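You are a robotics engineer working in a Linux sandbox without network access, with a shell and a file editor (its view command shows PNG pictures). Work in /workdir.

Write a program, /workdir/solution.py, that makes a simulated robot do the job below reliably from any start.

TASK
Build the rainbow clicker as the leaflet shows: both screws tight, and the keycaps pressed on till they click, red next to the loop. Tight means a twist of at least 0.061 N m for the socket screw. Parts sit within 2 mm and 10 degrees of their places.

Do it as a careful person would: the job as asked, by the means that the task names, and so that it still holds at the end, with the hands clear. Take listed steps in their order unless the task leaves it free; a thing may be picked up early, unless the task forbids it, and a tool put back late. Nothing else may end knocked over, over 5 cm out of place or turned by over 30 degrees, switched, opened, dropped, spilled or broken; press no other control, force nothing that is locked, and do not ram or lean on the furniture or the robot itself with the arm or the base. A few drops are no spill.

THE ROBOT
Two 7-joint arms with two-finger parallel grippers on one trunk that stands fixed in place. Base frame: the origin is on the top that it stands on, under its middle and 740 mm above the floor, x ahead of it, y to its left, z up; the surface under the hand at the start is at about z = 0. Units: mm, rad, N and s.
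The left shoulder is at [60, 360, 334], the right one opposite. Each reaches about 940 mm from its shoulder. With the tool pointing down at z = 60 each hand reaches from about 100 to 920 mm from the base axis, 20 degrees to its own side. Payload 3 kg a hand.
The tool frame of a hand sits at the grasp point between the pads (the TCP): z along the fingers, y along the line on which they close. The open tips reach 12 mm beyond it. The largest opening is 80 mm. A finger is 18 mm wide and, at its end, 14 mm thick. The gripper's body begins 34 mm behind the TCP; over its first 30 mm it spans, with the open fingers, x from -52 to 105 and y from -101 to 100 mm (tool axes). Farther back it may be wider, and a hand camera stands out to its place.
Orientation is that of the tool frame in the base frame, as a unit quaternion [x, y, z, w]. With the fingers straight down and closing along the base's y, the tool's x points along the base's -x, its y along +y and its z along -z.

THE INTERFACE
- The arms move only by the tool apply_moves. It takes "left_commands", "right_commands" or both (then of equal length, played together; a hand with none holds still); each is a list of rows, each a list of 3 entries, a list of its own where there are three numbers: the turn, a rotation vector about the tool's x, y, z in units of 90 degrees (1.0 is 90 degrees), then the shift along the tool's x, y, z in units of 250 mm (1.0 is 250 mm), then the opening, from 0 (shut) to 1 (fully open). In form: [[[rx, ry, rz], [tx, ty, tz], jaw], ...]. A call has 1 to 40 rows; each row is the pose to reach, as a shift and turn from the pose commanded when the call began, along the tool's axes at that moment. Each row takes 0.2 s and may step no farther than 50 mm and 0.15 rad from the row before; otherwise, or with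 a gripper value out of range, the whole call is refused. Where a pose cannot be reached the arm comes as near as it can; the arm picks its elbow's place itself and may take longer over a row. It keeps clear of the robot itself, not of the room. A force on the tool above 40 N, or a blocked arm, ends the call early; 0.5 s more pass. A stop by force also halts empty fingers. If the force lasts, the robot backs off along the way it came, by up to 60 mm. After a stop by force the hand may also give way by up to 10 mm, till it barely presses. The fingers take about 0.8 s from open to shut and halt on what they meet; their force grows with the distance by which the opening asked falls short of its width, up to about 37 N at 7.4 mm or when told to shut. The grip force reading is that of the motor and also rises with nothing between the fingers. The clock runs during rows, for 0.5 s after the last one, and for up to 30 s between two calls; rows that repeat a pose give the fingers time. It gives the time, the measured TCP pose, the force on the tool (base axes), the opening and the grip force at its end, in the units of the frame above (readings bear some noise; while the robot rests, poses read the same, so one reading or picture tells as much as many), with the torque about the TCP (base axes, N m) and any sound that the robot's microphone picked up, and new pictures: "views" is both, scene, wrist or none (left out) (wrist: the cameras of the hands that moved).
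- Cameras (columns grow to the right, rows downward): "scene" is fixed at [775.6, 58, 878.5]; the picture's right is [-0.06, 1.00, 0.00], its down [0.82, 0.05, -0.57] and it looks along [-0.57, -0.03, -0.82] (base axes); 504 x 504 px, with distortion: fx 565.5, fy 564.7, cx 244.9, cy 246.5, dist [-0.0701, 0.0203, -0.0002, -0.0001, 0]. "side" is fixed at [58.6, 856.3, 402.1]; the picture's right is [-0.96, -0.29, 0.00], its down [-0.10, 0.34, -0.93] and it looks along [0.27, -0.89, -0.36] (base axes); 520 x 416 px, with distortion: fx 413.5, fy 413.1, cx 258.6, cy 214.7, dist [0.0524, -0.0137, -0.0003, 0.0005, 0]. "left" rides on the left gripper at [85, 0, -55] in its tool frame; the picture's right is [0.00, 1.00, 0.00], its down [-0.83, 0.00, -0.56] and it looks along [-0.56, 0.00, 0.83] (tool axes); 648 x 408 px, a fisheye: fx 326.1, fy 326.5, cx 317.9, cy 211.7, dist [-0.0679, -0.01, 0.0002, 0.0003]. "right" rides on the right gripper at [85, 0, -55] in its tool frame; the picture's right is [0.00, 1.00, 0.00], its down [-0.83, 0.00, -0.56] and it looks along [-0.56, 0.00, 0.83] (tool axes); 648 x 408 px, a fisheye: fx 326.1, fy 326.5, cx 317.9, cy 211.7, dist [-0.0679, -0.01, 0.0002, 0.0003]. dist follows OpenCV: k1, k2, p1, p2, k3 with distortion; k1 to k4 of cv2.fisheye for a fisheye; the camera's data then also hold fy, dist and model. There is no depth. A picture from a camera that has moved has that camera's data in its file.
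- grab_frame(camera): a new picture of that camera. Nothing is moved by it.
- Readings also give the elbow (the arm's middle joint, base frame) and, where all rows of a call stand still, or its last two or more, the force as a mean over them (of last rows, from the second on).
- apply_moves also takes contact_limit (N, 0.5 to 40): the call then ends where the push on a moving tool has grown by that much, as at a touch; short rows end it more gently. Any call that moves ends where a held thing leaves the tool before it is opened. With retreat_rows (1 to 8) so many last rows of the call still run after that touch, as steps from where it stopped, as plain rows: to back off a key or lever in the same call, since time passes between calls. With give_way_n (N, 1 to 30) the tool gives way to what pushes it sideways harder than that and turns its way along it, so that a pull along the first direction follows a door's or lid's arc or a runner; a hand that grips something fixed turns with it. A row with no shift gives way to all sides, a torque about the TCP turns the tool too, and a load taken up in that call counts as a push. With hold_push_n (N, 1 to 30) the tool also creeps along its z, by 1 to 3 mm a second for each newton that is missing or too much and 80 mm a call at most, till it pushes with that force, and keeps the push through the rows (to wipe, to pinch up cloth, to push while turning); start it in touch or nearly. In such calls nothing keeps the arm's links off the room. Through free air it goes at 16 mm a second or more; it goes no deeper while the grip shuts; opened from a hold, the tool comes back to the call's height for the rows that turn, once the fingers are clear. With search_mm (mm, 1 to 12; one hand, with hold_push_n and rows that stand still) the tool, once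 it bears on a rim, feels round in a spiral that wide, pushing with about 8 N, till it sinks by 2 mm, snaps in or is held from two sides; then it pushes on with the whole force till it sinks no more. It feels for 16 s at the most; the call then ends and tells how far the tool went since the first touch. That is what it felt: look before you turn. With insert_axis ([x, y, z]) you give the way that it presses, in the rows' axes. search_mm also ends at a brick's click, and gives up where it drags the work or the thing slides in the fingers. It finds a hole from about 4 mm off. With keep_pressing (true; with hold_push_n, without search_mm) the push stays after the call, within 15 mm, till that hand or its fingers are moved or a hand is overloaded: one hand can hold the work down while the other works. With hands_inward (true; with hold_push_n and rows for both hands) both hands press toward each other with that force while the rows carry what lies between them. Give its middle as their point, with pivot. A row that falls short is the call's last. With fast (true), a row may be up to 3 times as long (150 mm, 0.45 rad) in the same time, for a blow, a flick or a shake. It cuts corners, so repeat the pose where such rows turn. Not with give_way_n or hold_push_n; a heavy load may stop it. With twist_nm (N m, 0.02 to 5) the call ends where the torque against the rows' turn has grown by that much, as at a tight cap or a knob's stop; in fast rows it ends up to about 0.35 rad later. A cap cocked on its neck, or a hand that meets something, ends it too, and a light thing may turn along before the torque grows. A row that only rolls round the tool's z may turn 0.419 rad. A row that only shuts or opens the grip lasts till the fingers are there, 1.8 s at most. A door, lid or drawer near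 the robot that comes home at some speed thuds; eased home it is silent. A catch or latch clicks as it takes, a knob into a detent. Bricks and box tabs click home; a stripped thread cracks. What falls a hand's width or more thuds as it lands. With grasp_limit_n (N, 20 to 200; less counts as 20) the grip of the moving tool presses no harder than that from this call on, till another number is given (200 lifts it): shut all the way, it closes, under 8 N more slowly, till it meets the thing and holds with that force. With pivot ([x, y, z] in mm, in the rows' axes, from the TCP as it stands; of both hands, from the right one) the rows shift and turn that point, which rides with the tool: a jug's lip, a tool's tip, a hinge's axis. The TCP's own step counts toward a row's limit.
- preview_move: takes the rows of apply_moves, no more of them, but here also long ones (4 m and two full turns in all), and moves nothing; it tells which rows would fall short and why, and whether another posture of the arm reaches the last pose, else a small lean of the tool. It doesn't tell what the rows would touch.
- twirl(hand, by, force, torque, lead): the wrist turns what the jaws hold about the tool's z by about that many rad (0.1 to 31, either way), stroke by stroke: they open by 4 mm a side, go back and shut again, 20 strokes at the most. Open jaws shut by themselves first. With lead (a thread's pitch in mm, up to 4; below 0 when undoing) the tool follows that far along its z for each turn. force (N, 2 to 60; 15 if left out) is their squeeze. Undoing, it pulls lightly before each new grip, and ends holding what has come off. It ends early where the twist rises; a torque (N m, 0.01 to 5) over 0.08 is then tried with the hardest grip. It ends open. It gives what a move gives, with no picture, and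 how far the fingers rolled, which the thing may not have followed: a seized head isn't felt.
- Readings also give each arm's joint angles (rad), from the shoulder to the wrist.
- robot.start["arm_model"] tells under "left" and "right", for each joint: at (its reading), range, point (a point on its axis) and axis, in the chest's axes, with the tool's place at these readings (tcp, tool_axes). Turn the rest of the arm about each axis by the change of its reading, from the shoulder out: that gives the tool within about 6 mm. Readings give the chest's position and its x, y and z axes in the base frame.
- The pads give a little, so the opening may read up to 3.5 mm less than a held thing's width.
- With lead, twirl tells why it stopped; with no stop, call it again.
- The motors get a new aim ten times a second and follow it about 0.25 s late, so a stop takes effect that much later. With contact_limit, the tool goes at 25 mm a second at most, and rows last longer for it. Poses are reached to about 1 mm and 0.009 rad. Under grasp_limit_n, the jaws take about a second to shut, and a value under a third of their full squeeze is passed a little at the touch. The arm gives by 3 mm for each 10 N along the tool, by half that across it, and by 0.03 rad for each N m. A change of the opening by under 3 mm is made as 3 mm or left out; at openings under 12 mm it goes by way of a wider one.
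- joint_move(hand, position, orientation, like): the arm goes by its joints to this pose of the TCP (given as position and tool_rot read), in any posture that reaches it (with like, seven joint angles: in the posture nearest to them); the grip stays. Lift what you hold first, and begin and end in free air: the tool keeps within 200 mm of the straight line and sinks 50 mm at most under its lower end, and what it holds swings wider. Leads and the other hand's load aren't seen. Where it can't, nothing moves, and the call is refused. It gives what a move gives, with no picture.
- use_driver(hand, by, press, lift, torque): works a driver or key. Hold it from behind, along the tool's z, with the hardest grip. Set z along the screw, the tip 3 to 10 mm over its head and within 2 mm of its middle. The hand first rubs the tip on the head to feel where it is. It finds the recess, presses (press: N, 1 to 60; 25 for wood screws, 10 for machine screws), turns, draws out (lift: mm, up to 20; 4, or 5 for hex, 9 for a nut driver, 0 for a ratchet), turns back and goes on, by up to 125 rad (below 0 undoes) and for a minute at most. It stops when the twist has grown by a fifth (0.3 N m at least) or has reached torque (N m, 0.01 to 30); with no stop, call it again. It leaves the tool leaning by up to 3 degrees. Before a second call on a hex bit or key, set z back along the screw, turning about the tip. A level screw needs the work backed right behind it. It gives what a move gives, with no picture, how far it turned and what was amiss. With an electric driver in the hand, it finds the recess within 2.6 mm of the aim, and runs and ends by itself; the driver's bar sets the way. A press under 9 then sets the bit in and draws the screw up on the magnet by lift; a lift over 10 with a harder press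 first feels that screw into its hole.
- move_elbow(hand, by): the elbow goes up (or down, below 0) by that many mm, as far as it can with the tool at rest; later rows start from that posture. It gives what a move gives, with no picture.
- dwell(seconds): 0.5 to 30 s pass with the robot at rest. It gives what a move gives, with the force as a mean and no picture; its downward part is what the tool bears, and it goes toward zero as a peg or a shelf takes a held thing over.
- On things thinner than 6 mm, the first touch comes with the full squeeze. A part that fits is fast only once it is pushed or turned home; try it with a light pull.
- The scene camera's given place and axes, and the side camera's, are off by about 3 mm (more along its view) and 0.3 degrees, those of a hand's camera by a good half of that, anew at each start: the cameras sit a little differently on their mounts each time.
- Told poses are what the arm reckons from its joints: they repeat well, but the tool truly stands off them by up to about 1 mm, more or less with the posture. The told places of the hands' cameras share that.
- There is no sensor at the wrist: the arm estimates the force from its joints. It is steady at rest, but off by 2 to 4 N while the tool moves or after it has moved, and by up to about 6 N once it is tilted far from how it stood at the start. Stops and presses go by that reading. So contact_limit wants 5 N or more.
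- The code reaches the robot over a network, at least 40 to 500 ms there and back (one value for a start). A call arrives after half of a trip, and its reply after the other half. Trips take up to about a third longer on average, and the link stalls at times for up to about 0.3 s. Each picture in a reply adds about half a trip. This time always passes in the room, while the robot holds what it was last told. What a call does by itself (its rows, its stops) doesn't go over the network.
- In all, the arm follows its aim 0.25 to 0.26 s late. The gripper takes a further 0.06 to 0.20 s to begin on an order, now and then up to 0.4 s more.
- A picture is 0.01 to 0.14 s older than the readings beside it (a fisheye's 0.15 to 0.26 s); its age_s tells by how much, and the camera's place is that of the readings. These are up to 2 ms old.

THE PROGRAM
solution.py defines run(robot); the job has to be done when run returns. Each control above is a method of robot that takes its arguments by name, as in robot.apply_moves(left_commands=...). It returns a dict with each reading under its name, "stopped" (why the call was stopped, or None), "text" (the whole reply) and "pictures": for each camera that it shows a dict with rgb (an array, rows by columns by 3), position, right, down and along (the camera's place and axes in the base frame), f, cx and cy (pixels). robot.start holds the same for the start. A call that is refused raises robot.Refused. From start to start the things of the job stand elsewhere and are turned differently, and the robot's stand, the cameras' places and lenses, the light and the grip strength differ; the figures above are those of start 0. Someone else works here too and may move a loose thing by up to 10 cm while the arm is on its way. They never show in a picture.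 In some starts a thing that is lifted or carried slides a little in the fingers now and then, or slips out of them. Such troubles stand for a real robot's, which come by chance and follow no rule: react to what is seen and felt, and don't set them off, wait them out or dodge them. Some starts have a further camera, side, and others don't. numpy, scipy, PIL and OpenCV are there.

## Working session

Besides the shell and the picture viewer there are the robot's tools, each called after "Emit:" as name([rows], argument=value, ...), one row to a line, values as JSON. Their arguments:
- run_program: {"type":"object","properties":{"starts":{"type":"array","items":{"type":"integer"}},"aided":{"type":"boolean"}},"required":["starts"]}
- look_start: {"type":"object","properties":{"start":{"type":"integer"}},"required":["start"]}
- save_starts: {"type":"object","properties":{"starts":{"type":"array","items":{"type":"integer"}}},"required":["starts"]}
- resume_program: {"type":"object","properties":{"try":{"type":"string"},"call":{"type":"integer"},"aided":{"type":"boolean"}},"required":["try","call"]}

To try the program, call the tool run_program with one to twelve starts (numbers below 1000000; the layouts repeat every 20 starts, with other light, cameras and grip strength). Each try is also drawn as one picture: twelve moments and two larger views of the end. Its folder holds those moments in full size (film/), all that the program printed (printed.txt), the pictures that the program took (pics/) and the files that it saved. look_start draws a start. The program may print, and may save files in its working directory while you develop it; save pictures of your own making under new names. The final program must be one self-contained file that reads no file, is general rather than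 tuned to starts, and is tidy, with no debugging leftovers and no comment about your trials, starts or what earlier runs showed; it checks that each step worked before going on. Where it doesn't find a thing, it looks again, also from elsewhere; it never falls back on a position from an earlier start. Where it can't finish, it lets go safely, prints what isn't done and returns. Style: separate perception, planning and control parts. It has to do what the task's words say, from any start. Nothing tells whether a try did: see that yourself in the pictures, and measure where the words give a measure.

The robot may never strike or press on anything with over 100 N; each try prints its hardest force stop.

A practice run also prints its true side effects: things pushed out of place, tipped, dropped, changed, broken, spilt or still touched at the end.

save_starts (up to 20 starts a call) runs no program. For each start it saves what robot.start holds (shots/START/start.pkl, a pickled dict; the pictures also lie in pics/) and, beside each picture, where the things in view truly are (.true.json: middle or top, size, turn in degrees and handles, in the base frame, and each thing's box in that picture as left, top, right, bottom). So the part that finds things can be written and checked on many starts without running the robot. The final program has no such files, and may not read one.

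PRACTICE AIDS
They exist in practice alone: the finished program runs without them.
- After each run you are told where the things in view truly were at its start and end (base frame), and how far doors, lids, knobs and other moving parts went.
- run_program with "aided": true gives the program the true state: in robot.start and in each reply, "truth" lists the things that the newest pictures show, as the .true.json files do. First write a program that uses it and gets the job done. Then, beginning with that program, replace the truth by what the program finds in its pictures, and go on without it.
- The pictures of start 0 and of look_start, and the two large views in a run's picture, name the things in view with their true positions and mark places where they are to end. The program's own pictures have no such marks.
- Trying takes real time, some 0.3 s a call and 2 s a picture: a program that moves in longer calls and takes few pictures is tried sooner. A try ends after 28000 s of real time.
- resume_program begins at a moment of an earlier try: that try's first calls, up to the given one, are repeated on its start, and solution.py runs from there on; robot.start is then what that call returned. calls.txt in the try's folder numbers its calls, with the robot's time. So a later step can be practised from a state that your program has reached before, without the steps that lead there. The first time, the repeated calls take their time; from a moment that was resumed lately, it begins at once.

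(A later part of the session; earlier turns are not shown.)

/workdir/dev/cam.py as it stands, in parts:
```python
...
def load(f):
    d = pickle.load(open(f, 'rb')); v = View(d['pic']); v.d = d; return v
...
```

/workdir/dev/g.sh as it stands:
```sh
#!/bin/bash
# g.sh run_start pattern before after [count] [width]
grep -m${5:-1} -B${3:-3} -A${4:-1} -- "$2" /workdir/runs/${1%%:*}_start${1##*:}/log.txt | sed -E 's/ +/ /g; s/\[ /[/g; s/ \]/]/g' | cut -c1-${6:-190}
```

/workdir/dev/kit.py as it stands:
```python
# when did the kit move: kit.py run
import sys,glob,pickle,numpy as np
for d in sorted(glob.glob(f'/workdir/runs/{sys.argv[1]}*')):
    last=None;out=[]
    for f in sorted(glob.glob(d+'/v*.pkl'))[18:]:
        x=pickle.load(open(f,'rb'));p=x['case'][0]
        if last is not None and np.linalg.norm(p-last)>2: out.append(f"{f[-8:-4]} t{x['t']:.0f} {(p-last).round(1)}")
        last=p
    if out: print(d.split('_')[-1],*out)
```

```bash
cd /workdir && cat dev/fv.py; python dev/kit.py 037 2>&1 | tail -14; python dev/fv.py 037 2 1.2 34:71 34:72 34:73 34:74; sed -n 78,127p runs/037_start34/log.txt | cut -c1-170
```

```text
# usage: fv.py run cols scale [crop=x0,y0,x1,y1] n n n   (n or run:n)
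exec(open('dev/dv.py').read())
a=sys.argv[1:];run,cols,sc=a[0],int(a[1]),float(a[2]);a=a[3:];box=(0,0,648,408)
if a[0].startswith('crop='): box=tuple(map(int,a[0][5:].split(',')));a=a[1:]
ims=[]
for x in a:
    d,n=x.split(':') if ':' in x else ('',x); d='runs/'+run+(f'_start{d}' if d else '');n=int(n);v=ld(d,n);F=[]
    try:
        f=open(d+'/fits.pkl','rb')
        while 1: F.append(pickle.load(f))
    except (EOFError,FileNotFoundError): pass
    im=v.rgb[box[1]:box[3],box[0]:box[2]];im=im*min(2.5,215/np.percentile(im,97))
    im=np.clip(cv2.resize(im,None,fx=sc,fy=sc,interpolation=cv2.INTER_CUBIC),0,255).astype(np.uint8)
    for m,fr,so,ma,pi,p,R in F:
        if m==n:
            sh=Shape();sh.solids,sh.marks,sh.pitch=so,ma,pi;P=Pose(p,R)
            for _,_,px,_ in sh.lines(v,P,sh.hulls(v,P)):
                for q in px: cv2.circle(im,tuple(np.int32(np.round((q-box[:2]+.5)*sc-.5))),int(sc>1.5),(255,255,0) if 'case' in fr else (255,0,255),-1)
    cv2.putText(im,x,(2,14),0,.5,(255,0,0));ims.append(im)
mont(ims,cols)
start32 v083 t905 [-0.  10.5  0. ] v114 t1439 [ 0.6 -9.8  0. ]
start34 v062 t502 [-0.5 13.4 -0. ] v072 t632 [-0.6 12.2 -0. ]
start37 v040 t382 [-2.   0.4  0. ]
 349.0 STEP 6 build_in switch real 328
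 353.4   take see the switch right c2 [180.56 204.25  57.31] y150.0 t165.0 [0.8 0.6 0.5 2.1 0.  0.4 1.7] cpu0.6
 364.1   take see the switch left c18 [262.45 281.68  83.6 ] y150.0 t135.0 [-0.2  0.1  0.6  2.8 -0.2  1.1  0. ] cpu0.2
 365.0   fit switch [43, 44] [173.45 259.54   0.36] y66.6 t0.0 s0.60 True TRUE [0.6 0.5 0.3] y-117.0 t0
 365.0 SETBACK found no way to take the switch v44
 369.6   take get at the switch left c135 [177.7  256.16  15.85] y141.6 t136.0 [-0.1  0.2  0.7  2.9 -0.2  0.8  0.2] cpu0.1
 370.4     pick v45 d [ 0.5  -0.38  0.  ] [ 0.  -0.  -3.2] ag0.58 es0.62 TRUE [ 0.7 -0.2  0.3] y-117.0 t0
 374.8     grip 14.6 [1.3 0.8 2.4] 34.3
 381.3   take lay the switch down left c20 [390.     9.69  17.13] y90.0 t136.0 [ 0.4  0.8  0.6  1.9 -0.8  1.4 -0.1] cpu2.0
 384.4     press 4 went 4.4 to 16.04 [-1.8  2.1  0.6] 14.6
 388.9   take see the switch left c2 [328.6   -1.23  47.72] y60.0 t150.0 [ 0.3  0.6  0.7  2.3 -1.   1.  -0.3] cpu0.1
 391.2   take see the switch left c5 [418.96 -24.74  65.09] y60.0 t180.0 [-0.1  0.6  0.8  2.2 -0.9  0.6 -0.7] cpu0.1
 392.1   fit switch [46, 47] [389.24  20.69   0.36] y3.3 t0.0 s0.66 True TRUE [0.8 0.3 0.3] y-176.0 t0
 394.2   take take the switch left c0 [389.24  20.69  19.76] y93.3 t180.0 [-0.   0.5  0.7  2.4 -0.8  0.5 -0.1] cpu0.0
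 395.0     pick v48 d [-0.12 -0.07  0.  ] [ 0. -0.  1.] ag0.79 es0.81 TRUE [0.7 0.4 0.3] y-176.0 t0
 399.2     grip 12.8 [ 0.5 -0.6  0.2] 34.0
 402.1   take bring the switch to its place left c-7 [241.51 -39.09  30.41] y92.6 t179.8 [ 0.2  0.4  0.8  2.5 -0.9  0.4  0.2] cpu0.0
 402.9     fit_hold v49 d [0.04 0.22 0.  ] [-0. -0.  0.] ag0.62 es0.92 TRUE [ 0.2 -0.1 -0.1] y-177.0 t1
 402.9     measure_case v49 d [0.14 0.05 0.  ] [-0.   0.   0.4] ag0.60 es0.90 
 408.5     press 5.49 went 5.9 to 30.64 [0.3 0.1 0.5] 12.8
 409.5     press 1.59 went 0.8 to 29.84 [ 0.5 -0.1 -0.1] 12.8
 413.4     sits v50 d [ 0.1  -0.32  0.  ] [-0.  -0.  -0.1] ag0.68 es0.86 
 413.4 STEP 7 build_in top plate real 397
 415.6   take see the top plate left c1 [328.48  -2.55  60.31] y90.0 t165.0 [ 0.1  0.5  0.8  2.3 -0.8  0.8 -0. ] cpu0.1
 419.4   take see the top plate left c5 [368.3    2.04  67.36] y-150.0 t180.0 [ 0.3  0.4  0.5  2.5 -0.4  0.4  1.7] cpu0.1
 426.1   take take the top plate left c4 [328.6   31.34  21.86] y-87.2 t180.0 [-0.4  0.8  1.1  2.5 -1.3  0.7 -2.9] cpu0.0
 427.0     pick v53 d [ 0.43 -0.09 -0.  ] [-0. -0.  0.] ag0.74 es0.96 TRUE [-0.   0.6 -0.4] y-87.0 t0
 433.0     grip 37.4 [0.3 0.7 0.2] 34.1
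 434.1    elbow [-0.39  0.78  1.07  2.49 -1.32  0.69 -2.89] [ 0.56  0.34  0.24  2.6  -0.36  0.22 -3.51]
 438.5   take bring the top plate to its place left c-9 [239.03  26.34  30.11] y-87.4 t179.6 [ 0.6  0.2  0.4  2.7 -0.4  0.2 -3.3] cpu0.1
 442.6     fit_hold v55 d [ 0.04 -0.24  0.15] [0.2 0.1 0.3] ag0.64 es0.83 TRUE [ 0.1 -0.2 -0.6] y-87.0 t0
 442.6     measure_case v55 d [-0.08 -0.29 -0.  ] [-0.   0.   0.4] ag0.56 es0.80 
 451.2     press 5.75 went 6.1 to 30.24 [0.1 1.8 0.3] 37.3
 453.1     press 1.65 went 0.6 to 29.64 [0.4 1.7 2.1] 37.3
 456.5     sits v56 d [ 0.41 -0.12 -0.  ] [ 0.  -0.   0.1] ag0.63 es0.87 TRUE [0.4 0.7 0.1] y-87.0 t0
 456.5 STEP 8 build_in screw real 449
 463.7   take see the screw left c0 [368.82 230.41  41.99] y-150.0 t150.0 [0.3 0.3 0.  2.6 0.6 0.7 0.3] cpu0.2
 471.2   take see the screw left c26 [366.43 234.9   62.66] y-60.0 t165.0 [ 0.1  0.1  0.3  2.8 -0.4  0.5 -3.4] cpu0.4
 474.9   take see the screw left c28 [325.6  205.46  62.66] y30.0 t165.0 [ 0.1  0.1  0.5  2.9  0.5  0.4 -2.6] cpu0.3
 475.8   fit screw [57, 58, 59] [324.81 198.71   2.62] y61.6 t80.0 s0.51 True TRUE [ 0.3  0.  -1.1] y-61.0 t80
 477.9   take take the screw left c6 [332.3  212.59  15.87] y61.6 t150.0 [-0.   0.2  0.4  2.8  1.1  0.5 -2.8] cpu0.0
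 478.7     pick v60 d [ 0.69  0.3  -0.  ] [-0.4  0.   0.1] ag0.62 es0.76 TRUE [ 0.3 -0.8 -1.1] y-61.0 t80
 483.3     press 2.5 went 0.3 to 14.84 [1.6 0.4 4.9] 20.2
 485.5     grip 7.0 [2.3 0.5 1.9] 34.1
 492.3   take bring the screw to its place left c-9 [241.44 113.43  41.79] y133.1 t130.1 [ 0.7  0.4  0.2  2.4 -0.   1.2  0.1] cpu0.1
 494.0     fit_hold v61 d [ 0.45 -0.02 -0.1 ] [ 0.  0. -0.] ag0.33 es0.22 TRUE [0.4 0.6 0.1] y-30.0 t1
 494.0     measure_case v61 d [ 0.23  0.35 -0.  ] [-0.  -0.  -0.5] ag0.16 es0.62 
 498.2     press 5.21 went 4.9 to 37.84 [-2.   1.   1.9] 7.0
 501.6     sits v62 d [-0.49 -0.07 -0.  ] [ 0.  -0.   2.5] ag0.27 es0.36 
 501.6 STEP 9 build_in screw real 505
```

View /workdir/pics/a.png

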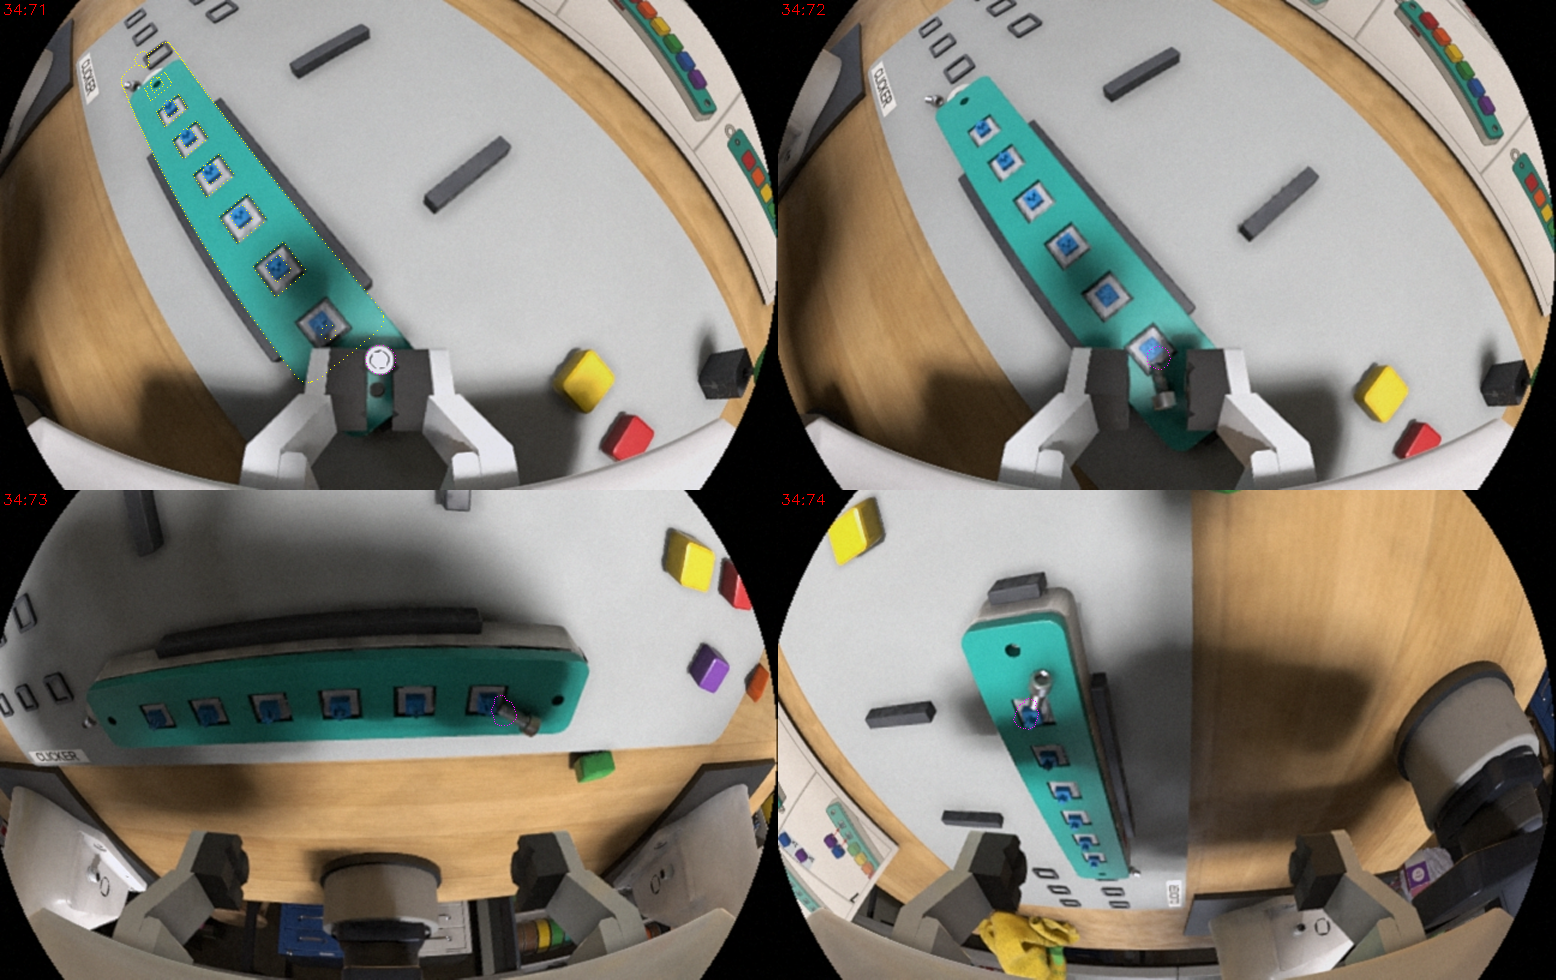

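```bash
cd /workdir && dev/g.sh 037:32 "v8[0-3] " 0 0 12 170; python dev/fv.py 037 2 1.2 34:61 34:62 32:81 32:82
```

```text
 868.4 pick v80 d [1.52 0.21 -0.] [-0.5 0. 0.1] ag0.20 es0.74 TRUE [-0.2 0.7 -0.7] y62.0 t80
--
 885.8 fit_hold v81 d [0.02 -0.05 -0.13] [0. 0. 0.] ag0.38 es0.73 TRUE [-0.7 0.6 0.1] y-63.0 t0
 885.8 measure_case v81 d [0.9 0.92 0.] [0. -0. -1.3] ag-0.07 es0.19 
--
 889.9 fit_hold v82 d [-0.22 0. -0.04] [-0. -0. 0.] ag0.41 es0.91 TRUE [-0.6 0.8 0.6] y-64.0 t1
 889.9 measure_case v82 d [-0.51 0.06 0.] [-0. 0. 0.4] ag0.11 es0.65 
--
 905.0 sits v83 d [-1.21 0.34 0.] [-0. 0. 2.5] ag0.04 es0.20 
```

View /workdir/pics/a.png

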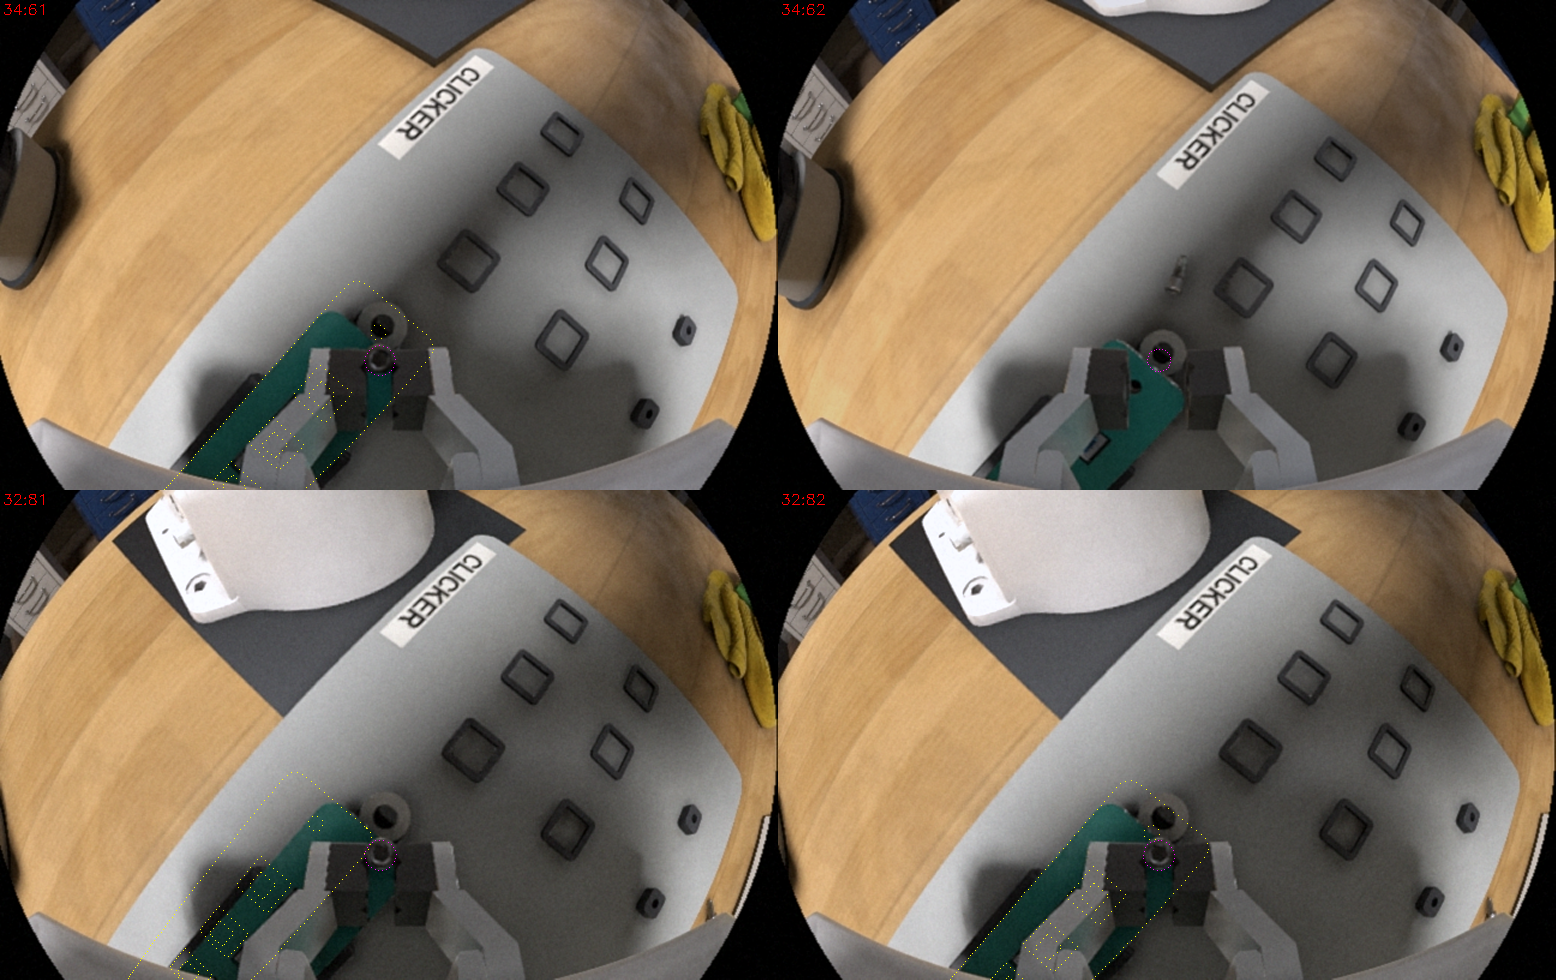

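```bash
cd /workdir && awk '/STEP 8/{f=1} f' runs/037_start33/log.txt | grep -v "see the\|elbow" | cut -c1-170 | head -64; echo; awk '/STEP 9/{f=1} f' runs/037_start32/log.txt | grep -v "see the\|elbow" | cut -c1-170 | head -16
```

```text
 992.3 STEP 8 build_in screw real 1045
1006.0   fit screw [70, 71, 72] [399.94  53.97   3.21] y12.9 t80.0 s0.43 True TRUE [ 1.   0.2 -0.7] y-110.0 t80
1006.0 SETBACK found no way to take the screw v72
1012.6   take get at the screw left c118 [413.76  57.14  13.5 ] y-167.1 t180.0 [ 1.3  0.5 -0.5  2.4  0.7  0.3  0.5] cpu0.0
1013.4     pick v73 d [ 0.13 -0.36 -0.  ] [ 0.8  0.  -0.1] ag0.41 es0.47 TRUE [ 1.2 -0.  -0.7] y-110.0 t80
1017.7     press 2.5 went 0.7 to 11.85 [-0.2  0.8  6.8] 20.2
1019.6     grip 7.2 [ 0.7 -0.1  3.3] 32.9
1024.3   take lay the screw down left c11 [392.09  56.39  13.75] y120.0 t180.0 [ 1.   0.4 -0.2  2.5  0.3  0.3 -0.5] cpu0.8
1027.2     press 4 went 4.0 to 12.15 [ 0.7 -1.4  4.3] 7.2
1039.0   fit screw [74, 75, 76] [385.48  68.18   3.21] y-60.4 t80.0 s0.37 True TRUE [-0.6  0.  -0.7] y177.0 t80
1042.6   take take the screw left c6 [393.27  54.46  16.46] y-60.4 t150.0 [ 0.7  0.5  0.1  2.1 -0.2  1.  -3.3] cpu0.0
1043.4     pick v77 d [ 1.57 -1.98 -0.  ] [-6.2  0.   1.1] ag0.49 es0.86 TRUE [-0.4  1.9 -0.7] y177.0 t80
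1050.6     press 2.5 went 0.7 to 14.55 [0.5 1.9 7. ] 20.5
1052.5     grip 7.2 [2.  1.2 6. ] 33.1
1063.2   take bring the screw to its place left c-8 [250.19  54.38  42.46] y170.4 t129.8 [ 1.   0.5 -0.2  2.3  0.6  1.2  0.2] cpu0.2
1064.7     fit_hold v78 d [-0.12 -0.1  -0.24] [ 0. -0.  0.] ag0.69 es0.71 TRUE [-0.9  0.1  0.1] y6.0 t1
1064.7     measure_case v78 d [-0.12 -0.1  -0.  ] [ 0.  -0.   0.2] ag0.57 es0.90 
1071.5     press 5.2 went 4.9 to 38.05 [ 1.6 -1.2  7. ] 7.2
1074.6     sits v79 d [0.13 0.41 0.  ] [0.  0.  4.5] ag0.71 es0.94 
1074.6 STEP 9 build_in screw real 1143
1094.5   fit screw [80, 81, 82] [ 330.39 -420.28   -3.06] y-101.4 t51.9 s0.36 False TRUE [-86.4 482.6  22.9] y6.0 t0
1102.6   fit screw [80, 81, 82, 83] [ 330.07 -421.44   -1.42] y-87.8 t52.4 s0.35 False TRUE [-86.2 483.8  21.3] y6.0 t0
1102.6 SETBACK found no way to take the screw v83
1136.3    change True 34s
1137.2   take get at the screw right c191 [ 327.76 -427.27   13.47] y-178.1 t161.2 [-1.   0.2  0.6  2.8 -2.4  0.3  1.9] cpu3.3
1138.0     pick v84 d [ 0.55 -0.17 -0.  ] [-6.8  1.4  5.4] ag0.06 es0.39 TRUE [-86.7 483.9  21.3] y6.0 t0
1141.6    STOP right the force on the tool passed its limit at 40 N (the readings are from after the stop) None [ 2.  -1.6  4. ] 32.0
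1144.0    STOP right the force on the tool passed its limit at 51 N (the readings are from after the stop) None [ 2.1 -3.   5.4] 31.7
1145.3     grip 0.0 [ 0.9 -0.7  1.4] 25.8
1145.3 SETBACK missed the screw v84
1161.9    change True 13s
1174.4   fit screw [85, 86, 87] [ 330.41 -434.48   -5.59] y-124.7 t47.9 s0.39 False TRUE [-85.  495.7  25. ] y6.0 t0
1180.0   fit screw [85, 86, 87, 88] [ 323.26 -446.25   -0.22] y140.8 t84.7 s0.35 False TRUE [-83.2 494.1  24.4] y6.0 t0
1180.0 SETBACK found no way to take the screw v88
1210.8    change True 31s
1222.9    change True 11s
1223.7   take get at the screw right c166 [ 325.45 -436.58    7.43] y-178.6 t165.0 [-1.5  0.5  0.8  2.8 -2.4  0.2  1.6] cpu8.3
1224.5     pick v89 d [ 0.01 -0.21  0.  ] [-0.2  0.   0. ] ag0.14 es0.40 TRUE [-83.2 493.9  24.4] y6.0 t0
1228.1    STOP right the force on the tool passed its limit at 71 N (the readings are from after the stop) None [-0.4  0.  -0.7] 32.8
1229.9    STOP right the force on the tool passed its limit at 59 N (the readings are from after the stop) None [-0.5 -0.6  0.5] 32.8
1231.9     grip 0.0 [-0.7 -0.6 21.2] 25.0
1231.9 SETBACK missed the screw v89
1237.2    preview no right [ 324.8 -436.4  168.9] y-178.8 t165.6 3 row 2: joint 7 at its end (1 is at the shoulder); short by 20.0 mm and 0.0 rad; another po
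1237.2    preview no right [ 324.8 -436.4  168.9] y-178.8 t165.6 3 row 2: joint 7 at its end (1 is at the shoulder); short by 20.0 mm and 0.0 rad; another po
1237.2    preview no right [ 324.8 -436.4  128.9] y-178.8 t165.6 2 row 2: joint 7 at its end (1 is at the shoulder); short by 16.0 mm and 0.0 rad; another po
1237.2    preview no right [ 324.8 -436.4  128.9] y-178.8 t165.6 2 row 2: joint 7 at its end (1 is at the shoulder); short by 16.0 mm and 0.0 rad; another po
1252.5    change True 15s
1264.9   fit screw [90, 91, 92] [ 325.69 -450.67   -4.79] y87.3 t80.0 s0.31 True TRUE [-84.1 498.4  28.3] y6.0 t0
1270.5   fit screw [90, 91, 92, 93] [ 323.63 -434.44    6.07] y-115.5 t126.9 s0.30 False TRUE [-84.8 484.5  24. ] y6.0 t0
1270.5 SETBACK found no way to take the screw v93
1312.3    change True 42s
1325.8    change True 12s
1327.3   take get at the screw right c257 [ 319.88 -425.67    7.43] y-12.8 t165.0 [-1.1  0.3  0.6  2.8 -2.6  0.2 -0.9] cpu5.8
1328.1     pick v94 d [-0.    0.24 -0.  ] [2.6 0.1 2. ] ag0.05 es0.29 TRUE [-85.2 484.4  24. ] y6.0 t0
1331.7    STOP right the force on the tool passed its limit at 42 N (the readings are from after the stop) None [ 1.1 -1.   0.2] 30.2
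1334.0    STOP right the force on the tool passed its limit at 56 N (the readings are from after the stop) None [ 2.2 -0.3  2.4] 30.2
1335.2     grip 0.0 [2.2 3.  5.5] 22.8
1335.2 SETBACK missed the screw v94
1353.8   fit screw [95, 96, 97] [ 322.77 -449.15    1.6 ] y-44.6 t92.4 s0.33 False TRUE [-82.5 496.9  23.7] y6.0 t0
1358.7   fit screw [95, 96, 97, 98] [ 322.6  -449.03    1.91] y-51.2 t94.4 s0.34 False TRUE [-82.5 496.9  23.7] y6.0 t0
1358.7 SETBACK found no way to take the screw v98
1394.4    change True 36s
1396.0   take get at the screw right c165 [ 324.72 -439.32    7.43] y1.9 t165.0 [-1.4  0.4  0.7  2.8 -2.6  0.2 -1.4] cpu7.9
1396.8     pick v99 d [-0.24  0.08  0.  ] [0.9 0.1 0.1] ag-0.11 es0.13 TRUE [-82.4 496.8  23.7] y6.0 t0

 911.5 STEP 9 build_in screw real 911
 937.0   fit screw [86, 87, 88] [ 299.13 -234.88   19.32] y109.1 t139.4 s0.38 False TRUE [-100.8  533.1   -1.9] y-18.0 t80
 942.0   fit screw [86, 87, 88, 89] [ 299.47 -234.58   19.35] y105.6 t138.7 s0.35 False TRUE [-101.   532.9   -2. ] y-18.0 t80
 942.0 SETBACK found no way to take the screw v89
 979.2    change True 37s
 989.8    change True 10s
1002.9    change True 11s
1003.9   take get at the screw right c218 [ 301.23 -242.68   20.54] y178.3 t161.2 [ 0.9  0.2 -0.3  2.8  2.7  0.2 -2.1] cpu3.4
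1004.8     pick v90 d [-0.02 -0.6  -0.  ] [ 1.5 -0.   1.7] ag0.12 es0.29 TRUE [-100.9  532.4   -2. ] y-18.0 t80
1009.4    STOP right the force on the tool passed its limit at 50 N (the readings are from after the stop) None [-0.6  0.4  2.7] 30.4
1012.4     grip 0.0 [ 0.3 -1.8 24.7] 20.2
1012.4 SETBACK missed the screw v90
1030.7    change True 15s
1047.4   fit screw [91, 92, 93] [ 298.07 -226.44   19.28] y108.4 t144.2 s0.39 False TRUE [-99.6 524.1  -1.5] y-18.0 t80
1053.2   fit screw [91, 92, 93, 94] [ 298.3  -226.23   19.29] y111.3 t143.6 s0.34 False TRUE [-99.8 524.   -1.5] y-18.0 t80
1053.2 SETBACK found no way to take the screw v94
```

```bash
cd /workdir && grep "^.*kit \[" runs/037_start33/log.txt runs/037_start32/log.txt | cut -c1-700; python dev/fv.py 037 2 1.1 33:80 33:84 32:86 32:90; python - <<'E'
import pickle
for s in (33,32):
    seen=set()
    for n in range(8):
        for t in pickle.load(open(f'/workdir/runs/037_start{s}/v{n:03d}.pkl','rb'))['truth']:
            if t['name']=='socket screw': seen.add(tuple(t['centre']))
    print(s,seen)
E
```

```text
runs/037_start33/log.txt:  92.3 kit [241.85 -37.55   0.95] y-89.5 t0.0 top[332. -37.]0.00 red[ 308. -238.]0.87 ora[ 176. -264.]0.81 yel[ 308. -192.]0.89 gre[ 218. -182.]0.87 blu[ 308. -282.]0.86 pur[ 268. -238.]0.85 swi[386. -40.]0.60 swi[252. 248.]0.59 swi[66. 52.]0.58 swi[ 420. -102.]0.52 swi[282. 284.]0.51 swi[102. 262.]0.30 swi[150. 438.]0.29 swi[152. 408.]0.28 scr[412.  56.]0.87 scr[ 324. -420.]0.77 scr[444. 146.]0.74 scr[158. 262.]0.50
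runs/037_start32/log.txt: 127.3 kit [209.88 148.14   8.02] y-88.3 t0.0 top[300. 151.]0.00 red[280. -50.]0.86 ora[ 212. -110.]0.84 yel[280.  -4.]0.86 gre[156. -30.]0.85 blu[ 292. -104.]0.87 pur[ 140. -114.]0.82 swi[182. 366.]0.68 swi[240. 356.]0.65 swi[316.  16.]0.63 swi[254. 458.]0.47 swi[150. 412.]0.44 swi[404. 286.]0.40 swi[126. 440.]0.28 swi[356. -62.]0.28 scr[348. 242.]0.88 scr[ 302. -246.]0.82 scr[398. 340.]0.73 scr[ 556. -176.]0.62
33 {(448.0, 144.0, -4.0), (409.0, 56.0, 4.0)}
32 {(353.0, 243.0, 11.0), (405.0, 337.0, 3.0)}
```

View /workdir/pics/a.png

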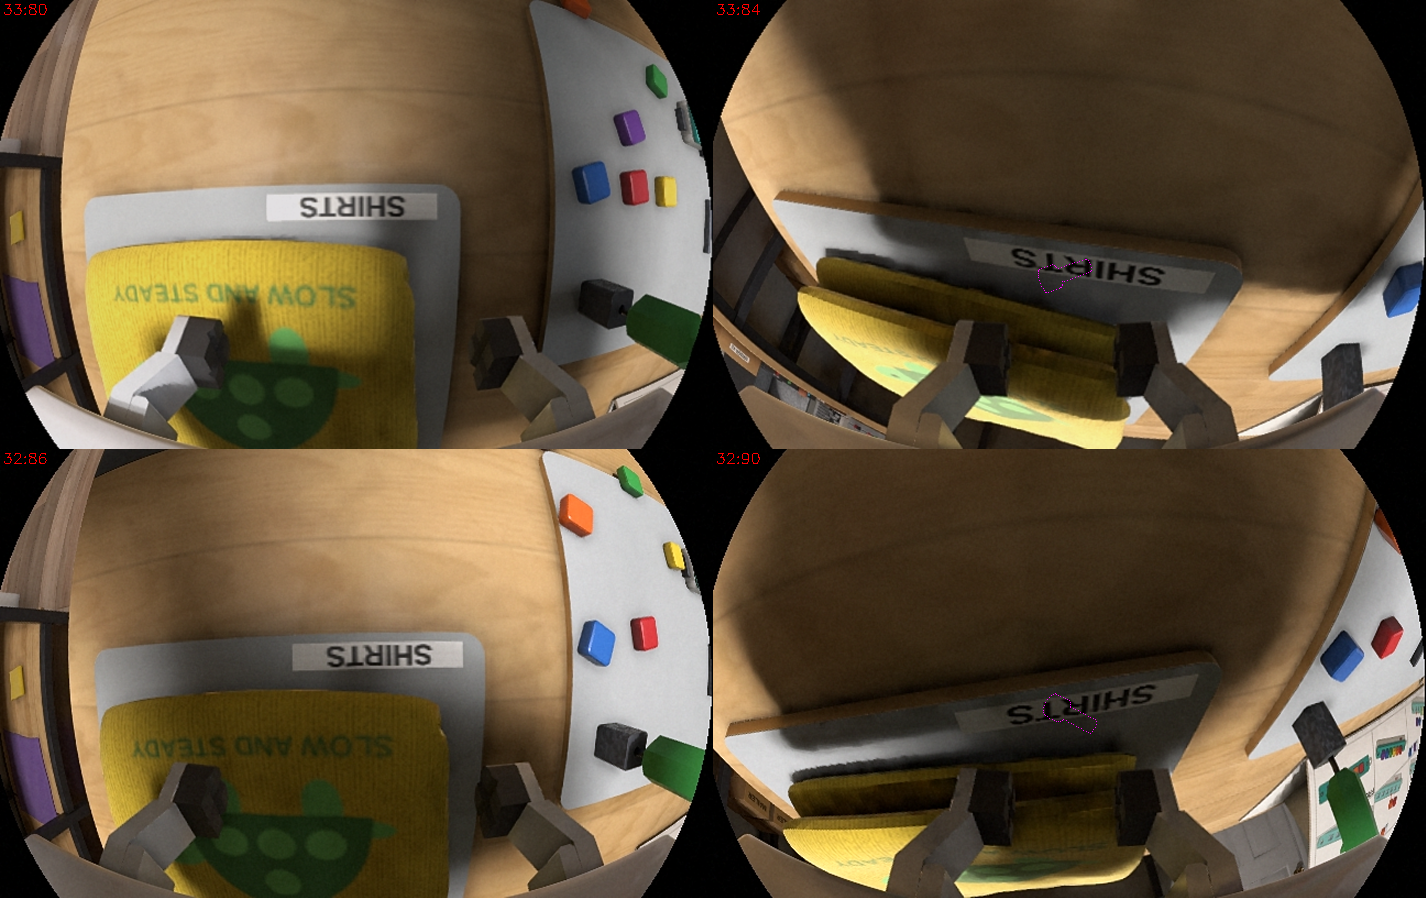

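```bash
cd /workdir && dev/g.sh 037:38 "STEP 11" 6 22 1 170; echo ------; dev/g.sh 037:26 "key misses" 8 14 1 170; python dev/fv.py 037 3 0.8 38:98 38:99 38:100 26:79 26:80 26:81
```

```text
 868.0 spin [-94.5 0.2 9.4] 2.7 -> [-94.3 0.5 8.7] [0. -0. 4.] tw 0.13 -0.03 by 4.34 
 880.5 spin [-93.2 0.2 8.9] 6.3 -> [-94.1 0.5 8.1] [-1. -1. 4.] tw 0.25 0.1 by 4.36 
 891.0 spin [-94.2 -0.5 8.2] 3.6 -> [-94.3 0.1 8.3] [-2. -2. -1.] tw 0.22 0.15 by 1.16 STOP
 892.1 spin [-94.3 0.1 8.3] -0.7 -> [-94.2 0.2 8.4] [-1. -0. 0.] tw 0.15 0.13 by 0.11 STOP
 901.9 spin [-94.3 0.2 8.2] 3.7 -> [-93.9 0.4 8.2] [-1. -0. 1.] tw 0.08 0.26 by 0.33 STOP
 903.2 spin [-93.9 0.4 8.2] 0.6 -> [-93.9 0.6 8.5] [-1. -1. 1.] tw 0.26 0.2 by 0.19 STOP
 907.3 STEP 11 tighten 94.0 real 1085
 917.7 take reach the holder right c-9 [406.83 -283.61 91.21] y-83.3 t179.7 [0.2 -0.2 -0. 2.9 -0. 0.5 -1.5] cpu0.0
 918.5 fit_driver v95 (array([0., 0., 0.]), array([0., 0., 0.]), 'TRUE [1.3 -2.1 0.3] y-83.0 t2')
 918.5 stow v95 d [-0.16 -0.15 -0.] [0. 0. -0.7] ag0.32 es0.89 
 924.8 press 5.79 went 6.0 to 118.67 [-0.2 0.6 0.7] 23.5
 928.0 press 24.79 went 25.2 to 93.47 [-0.7 -0.8 0.6] 23.5
 931.1 press 12 went 9.4 to 84.07 [0.4 0.1 0.9] 23.5
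 935.6 take see the screwdriver right c3 [405.39 -260.43 136.33] y-90.0 t180.0 [0.3 -0.1 0. 2.9 0. 0.4 -1.3] cpu0.1
 939.1 take see the screwdriver right c4 [360.39 -222.79 91.51] y-90.0 t120.0 [0.4 0.4 0.4 2.4 -0.8 1.4 -0.2] cpu0.1
 951.4 take take the screwdriver left c0 [406.76 -282.28 91.27] y155.8 t177.4 [0.6 0.9 0.6 1.3 -0.6 1.1 0.9] cpu0.1
 952.1 pick v98 d [-0.54 0.04 -0.] [0.1 0.1 -2.8] ag0.69 es0.56 TRUE [-0.1 -0.6 0.1] y-84.0 t2
 959.0 grip 23.5 [0.4 0.7 0.8] 24.0
 962.4 take bring the screwdriver to its place left c32 [254.2 -156.79 116.28] y-99.0 t180.0 [0.4 0.5 0.8 2.2 -0.5 0.7 1.1] cpu0.2
 963.1 fit_driver v99 None
 963.1 SETBACK the screwdriver has slid in the fingers v99
 971.7 take reach the holder left c-9 [405.87 -281.16 91.48] y156.7 t180.0 [0.6 0.9 0.7 1.4 -0.6 1.1 1.] cpu0.0
 972.4 fit_driver v100 None
 972.4 SETBACK the screwdriver has slid in the fingers v100
 979.9 take reach the holder left c-9 [405.87 -281.16 91.48] y156.7 t180.0 [0.6 0.9 0.7 1.4 -0.6 1.1 1.] cpu0.0
 980.6 fit_driver v101 None
 980.6 SETBACK the screwdriver has slid in the fingers v101
 988.1 take reach the holder left c-9 [405.87 -281.16 91.48] y156.7 t180.0 [0.6 0.9 0.7 1.4 -0.6 1.1 1.] cpu0.0
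 988.8 fit_driver v102 None
------
1107.2 spin [93. 0.6 14.8] 14.6 -> [94.6 1.9 11.7] [1. -1. 6.] tw -0.01 -0.04 by 2.25 
1115.1 spin [93.7 -0.3 11.9] 4.2 -> [93.8 1.6 11.3] [0. -3. 5.] tw 0.33 -0.24 by 2.25 
1127.4 spin [93. 0.6 14.] 16.7 -> [93.9 2.2 10.8] [3. 0. 4.] tw 0.18 0.05 by 2.25 
1135.3 spin [93.3 0. 13.6] 14.1 -> [93.7 2.9 12.] [1. -2. 12.] tw 0.04 -0.12 by 2.25 
1146.7 spin [93.7 -0.5 13.] 14.5 -> [94.2 1.6 10.1] [3. 2. 2.] tw 0.28 -0.03 by 2.25 
1155.8 spin [93.1 -0.2 12.6] 14.0 -> [94.4 2.4 9.8] [4. -0. 6.] tw 0.22 -0.05 by 2.25 
1165.2 spin [93.7 -0.1 12.5] 14.2 -> [92.9 2.8 11.7] [3. -0. 14.] tw 0.07 0.09 by 2.25 
1176.3 spin [93.2 0.5 11.8] 12.7 -> [93.3 2.9 11.1] [0. -2. 15.] tw 0.33 -0.08 by 2.25 
1183.9 SETBACK the key misses the screw v80
1194.2 take bring the screwdriver to its place right c65 [190.33 -106.93 115.3] y-9.1 t156.9 [1.8 -0.3 -0.6 2.9 -0.6 0.9 -3.5] cpu1.5
1195.3 fit_driver v81 (array([-8.98, -0.67, 0.]), array([-3.7, -2.8, 0.1]), 'TRUE [-2.9 4.2 1.6] y0.0 t7')
1195.3 measure_case v81 d [0.05 0.11 -0.] [0. 0. 0.3] ag0.48 es0.80 
1200.8 press 6.5 went 5.6 to 109.05 [1.7 -1.3 1.1] 23.4
1202.7 press 6.5 went 5.8 to 103.25 [1.1 -0.3 1.2] 23.4
1204.8 STOP right the force on the tool changed by as much as was asked None [0.3 -1.1 2.5] 23.4
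1204.8 press 6.5 went 0.3 to 102.95 [0.3 -1.1 2.5] 23.4
1208.4 measure_case v82 d [0.02 -0.03 -0.] [0. 0. 0.1] ag0.61 es0.82 
1208.4 tip [21.02 1. 80.22] -> [21.75 0.18 76.5]
1216.8 spin [94.4 -0.1 12.7] 6.1 -> [94.7 0.2 11.] [1. -3. 0.] tw 0.17 -0.11 by 2.25 
1229.3 spin [94. -0.2 10.8] 4.3 -> [94. 0.5 10.3] [-0. -3. 4.] tw 0.13 -0.18 by 2.25 
1241.5 spin [93.8 -0.4 10.3] 7.0 -> [94.2 0.8 10.1] [-0. -3. 9.] tw -0.08 -0.17 by 2.25 
1250.5 spin [93.7 -0.8 11.4] 8.4 -> [93.7 0.7 9.6] [1. -0. 6.] tw 0.12 -0.13 by 2.25 
1262.8 spin [94. -0.8 9.6] 6.7 -> [94.6 0.5 9.2] [-2. 1. 4.] tw 0.1 -0.05 by 2.26 
```

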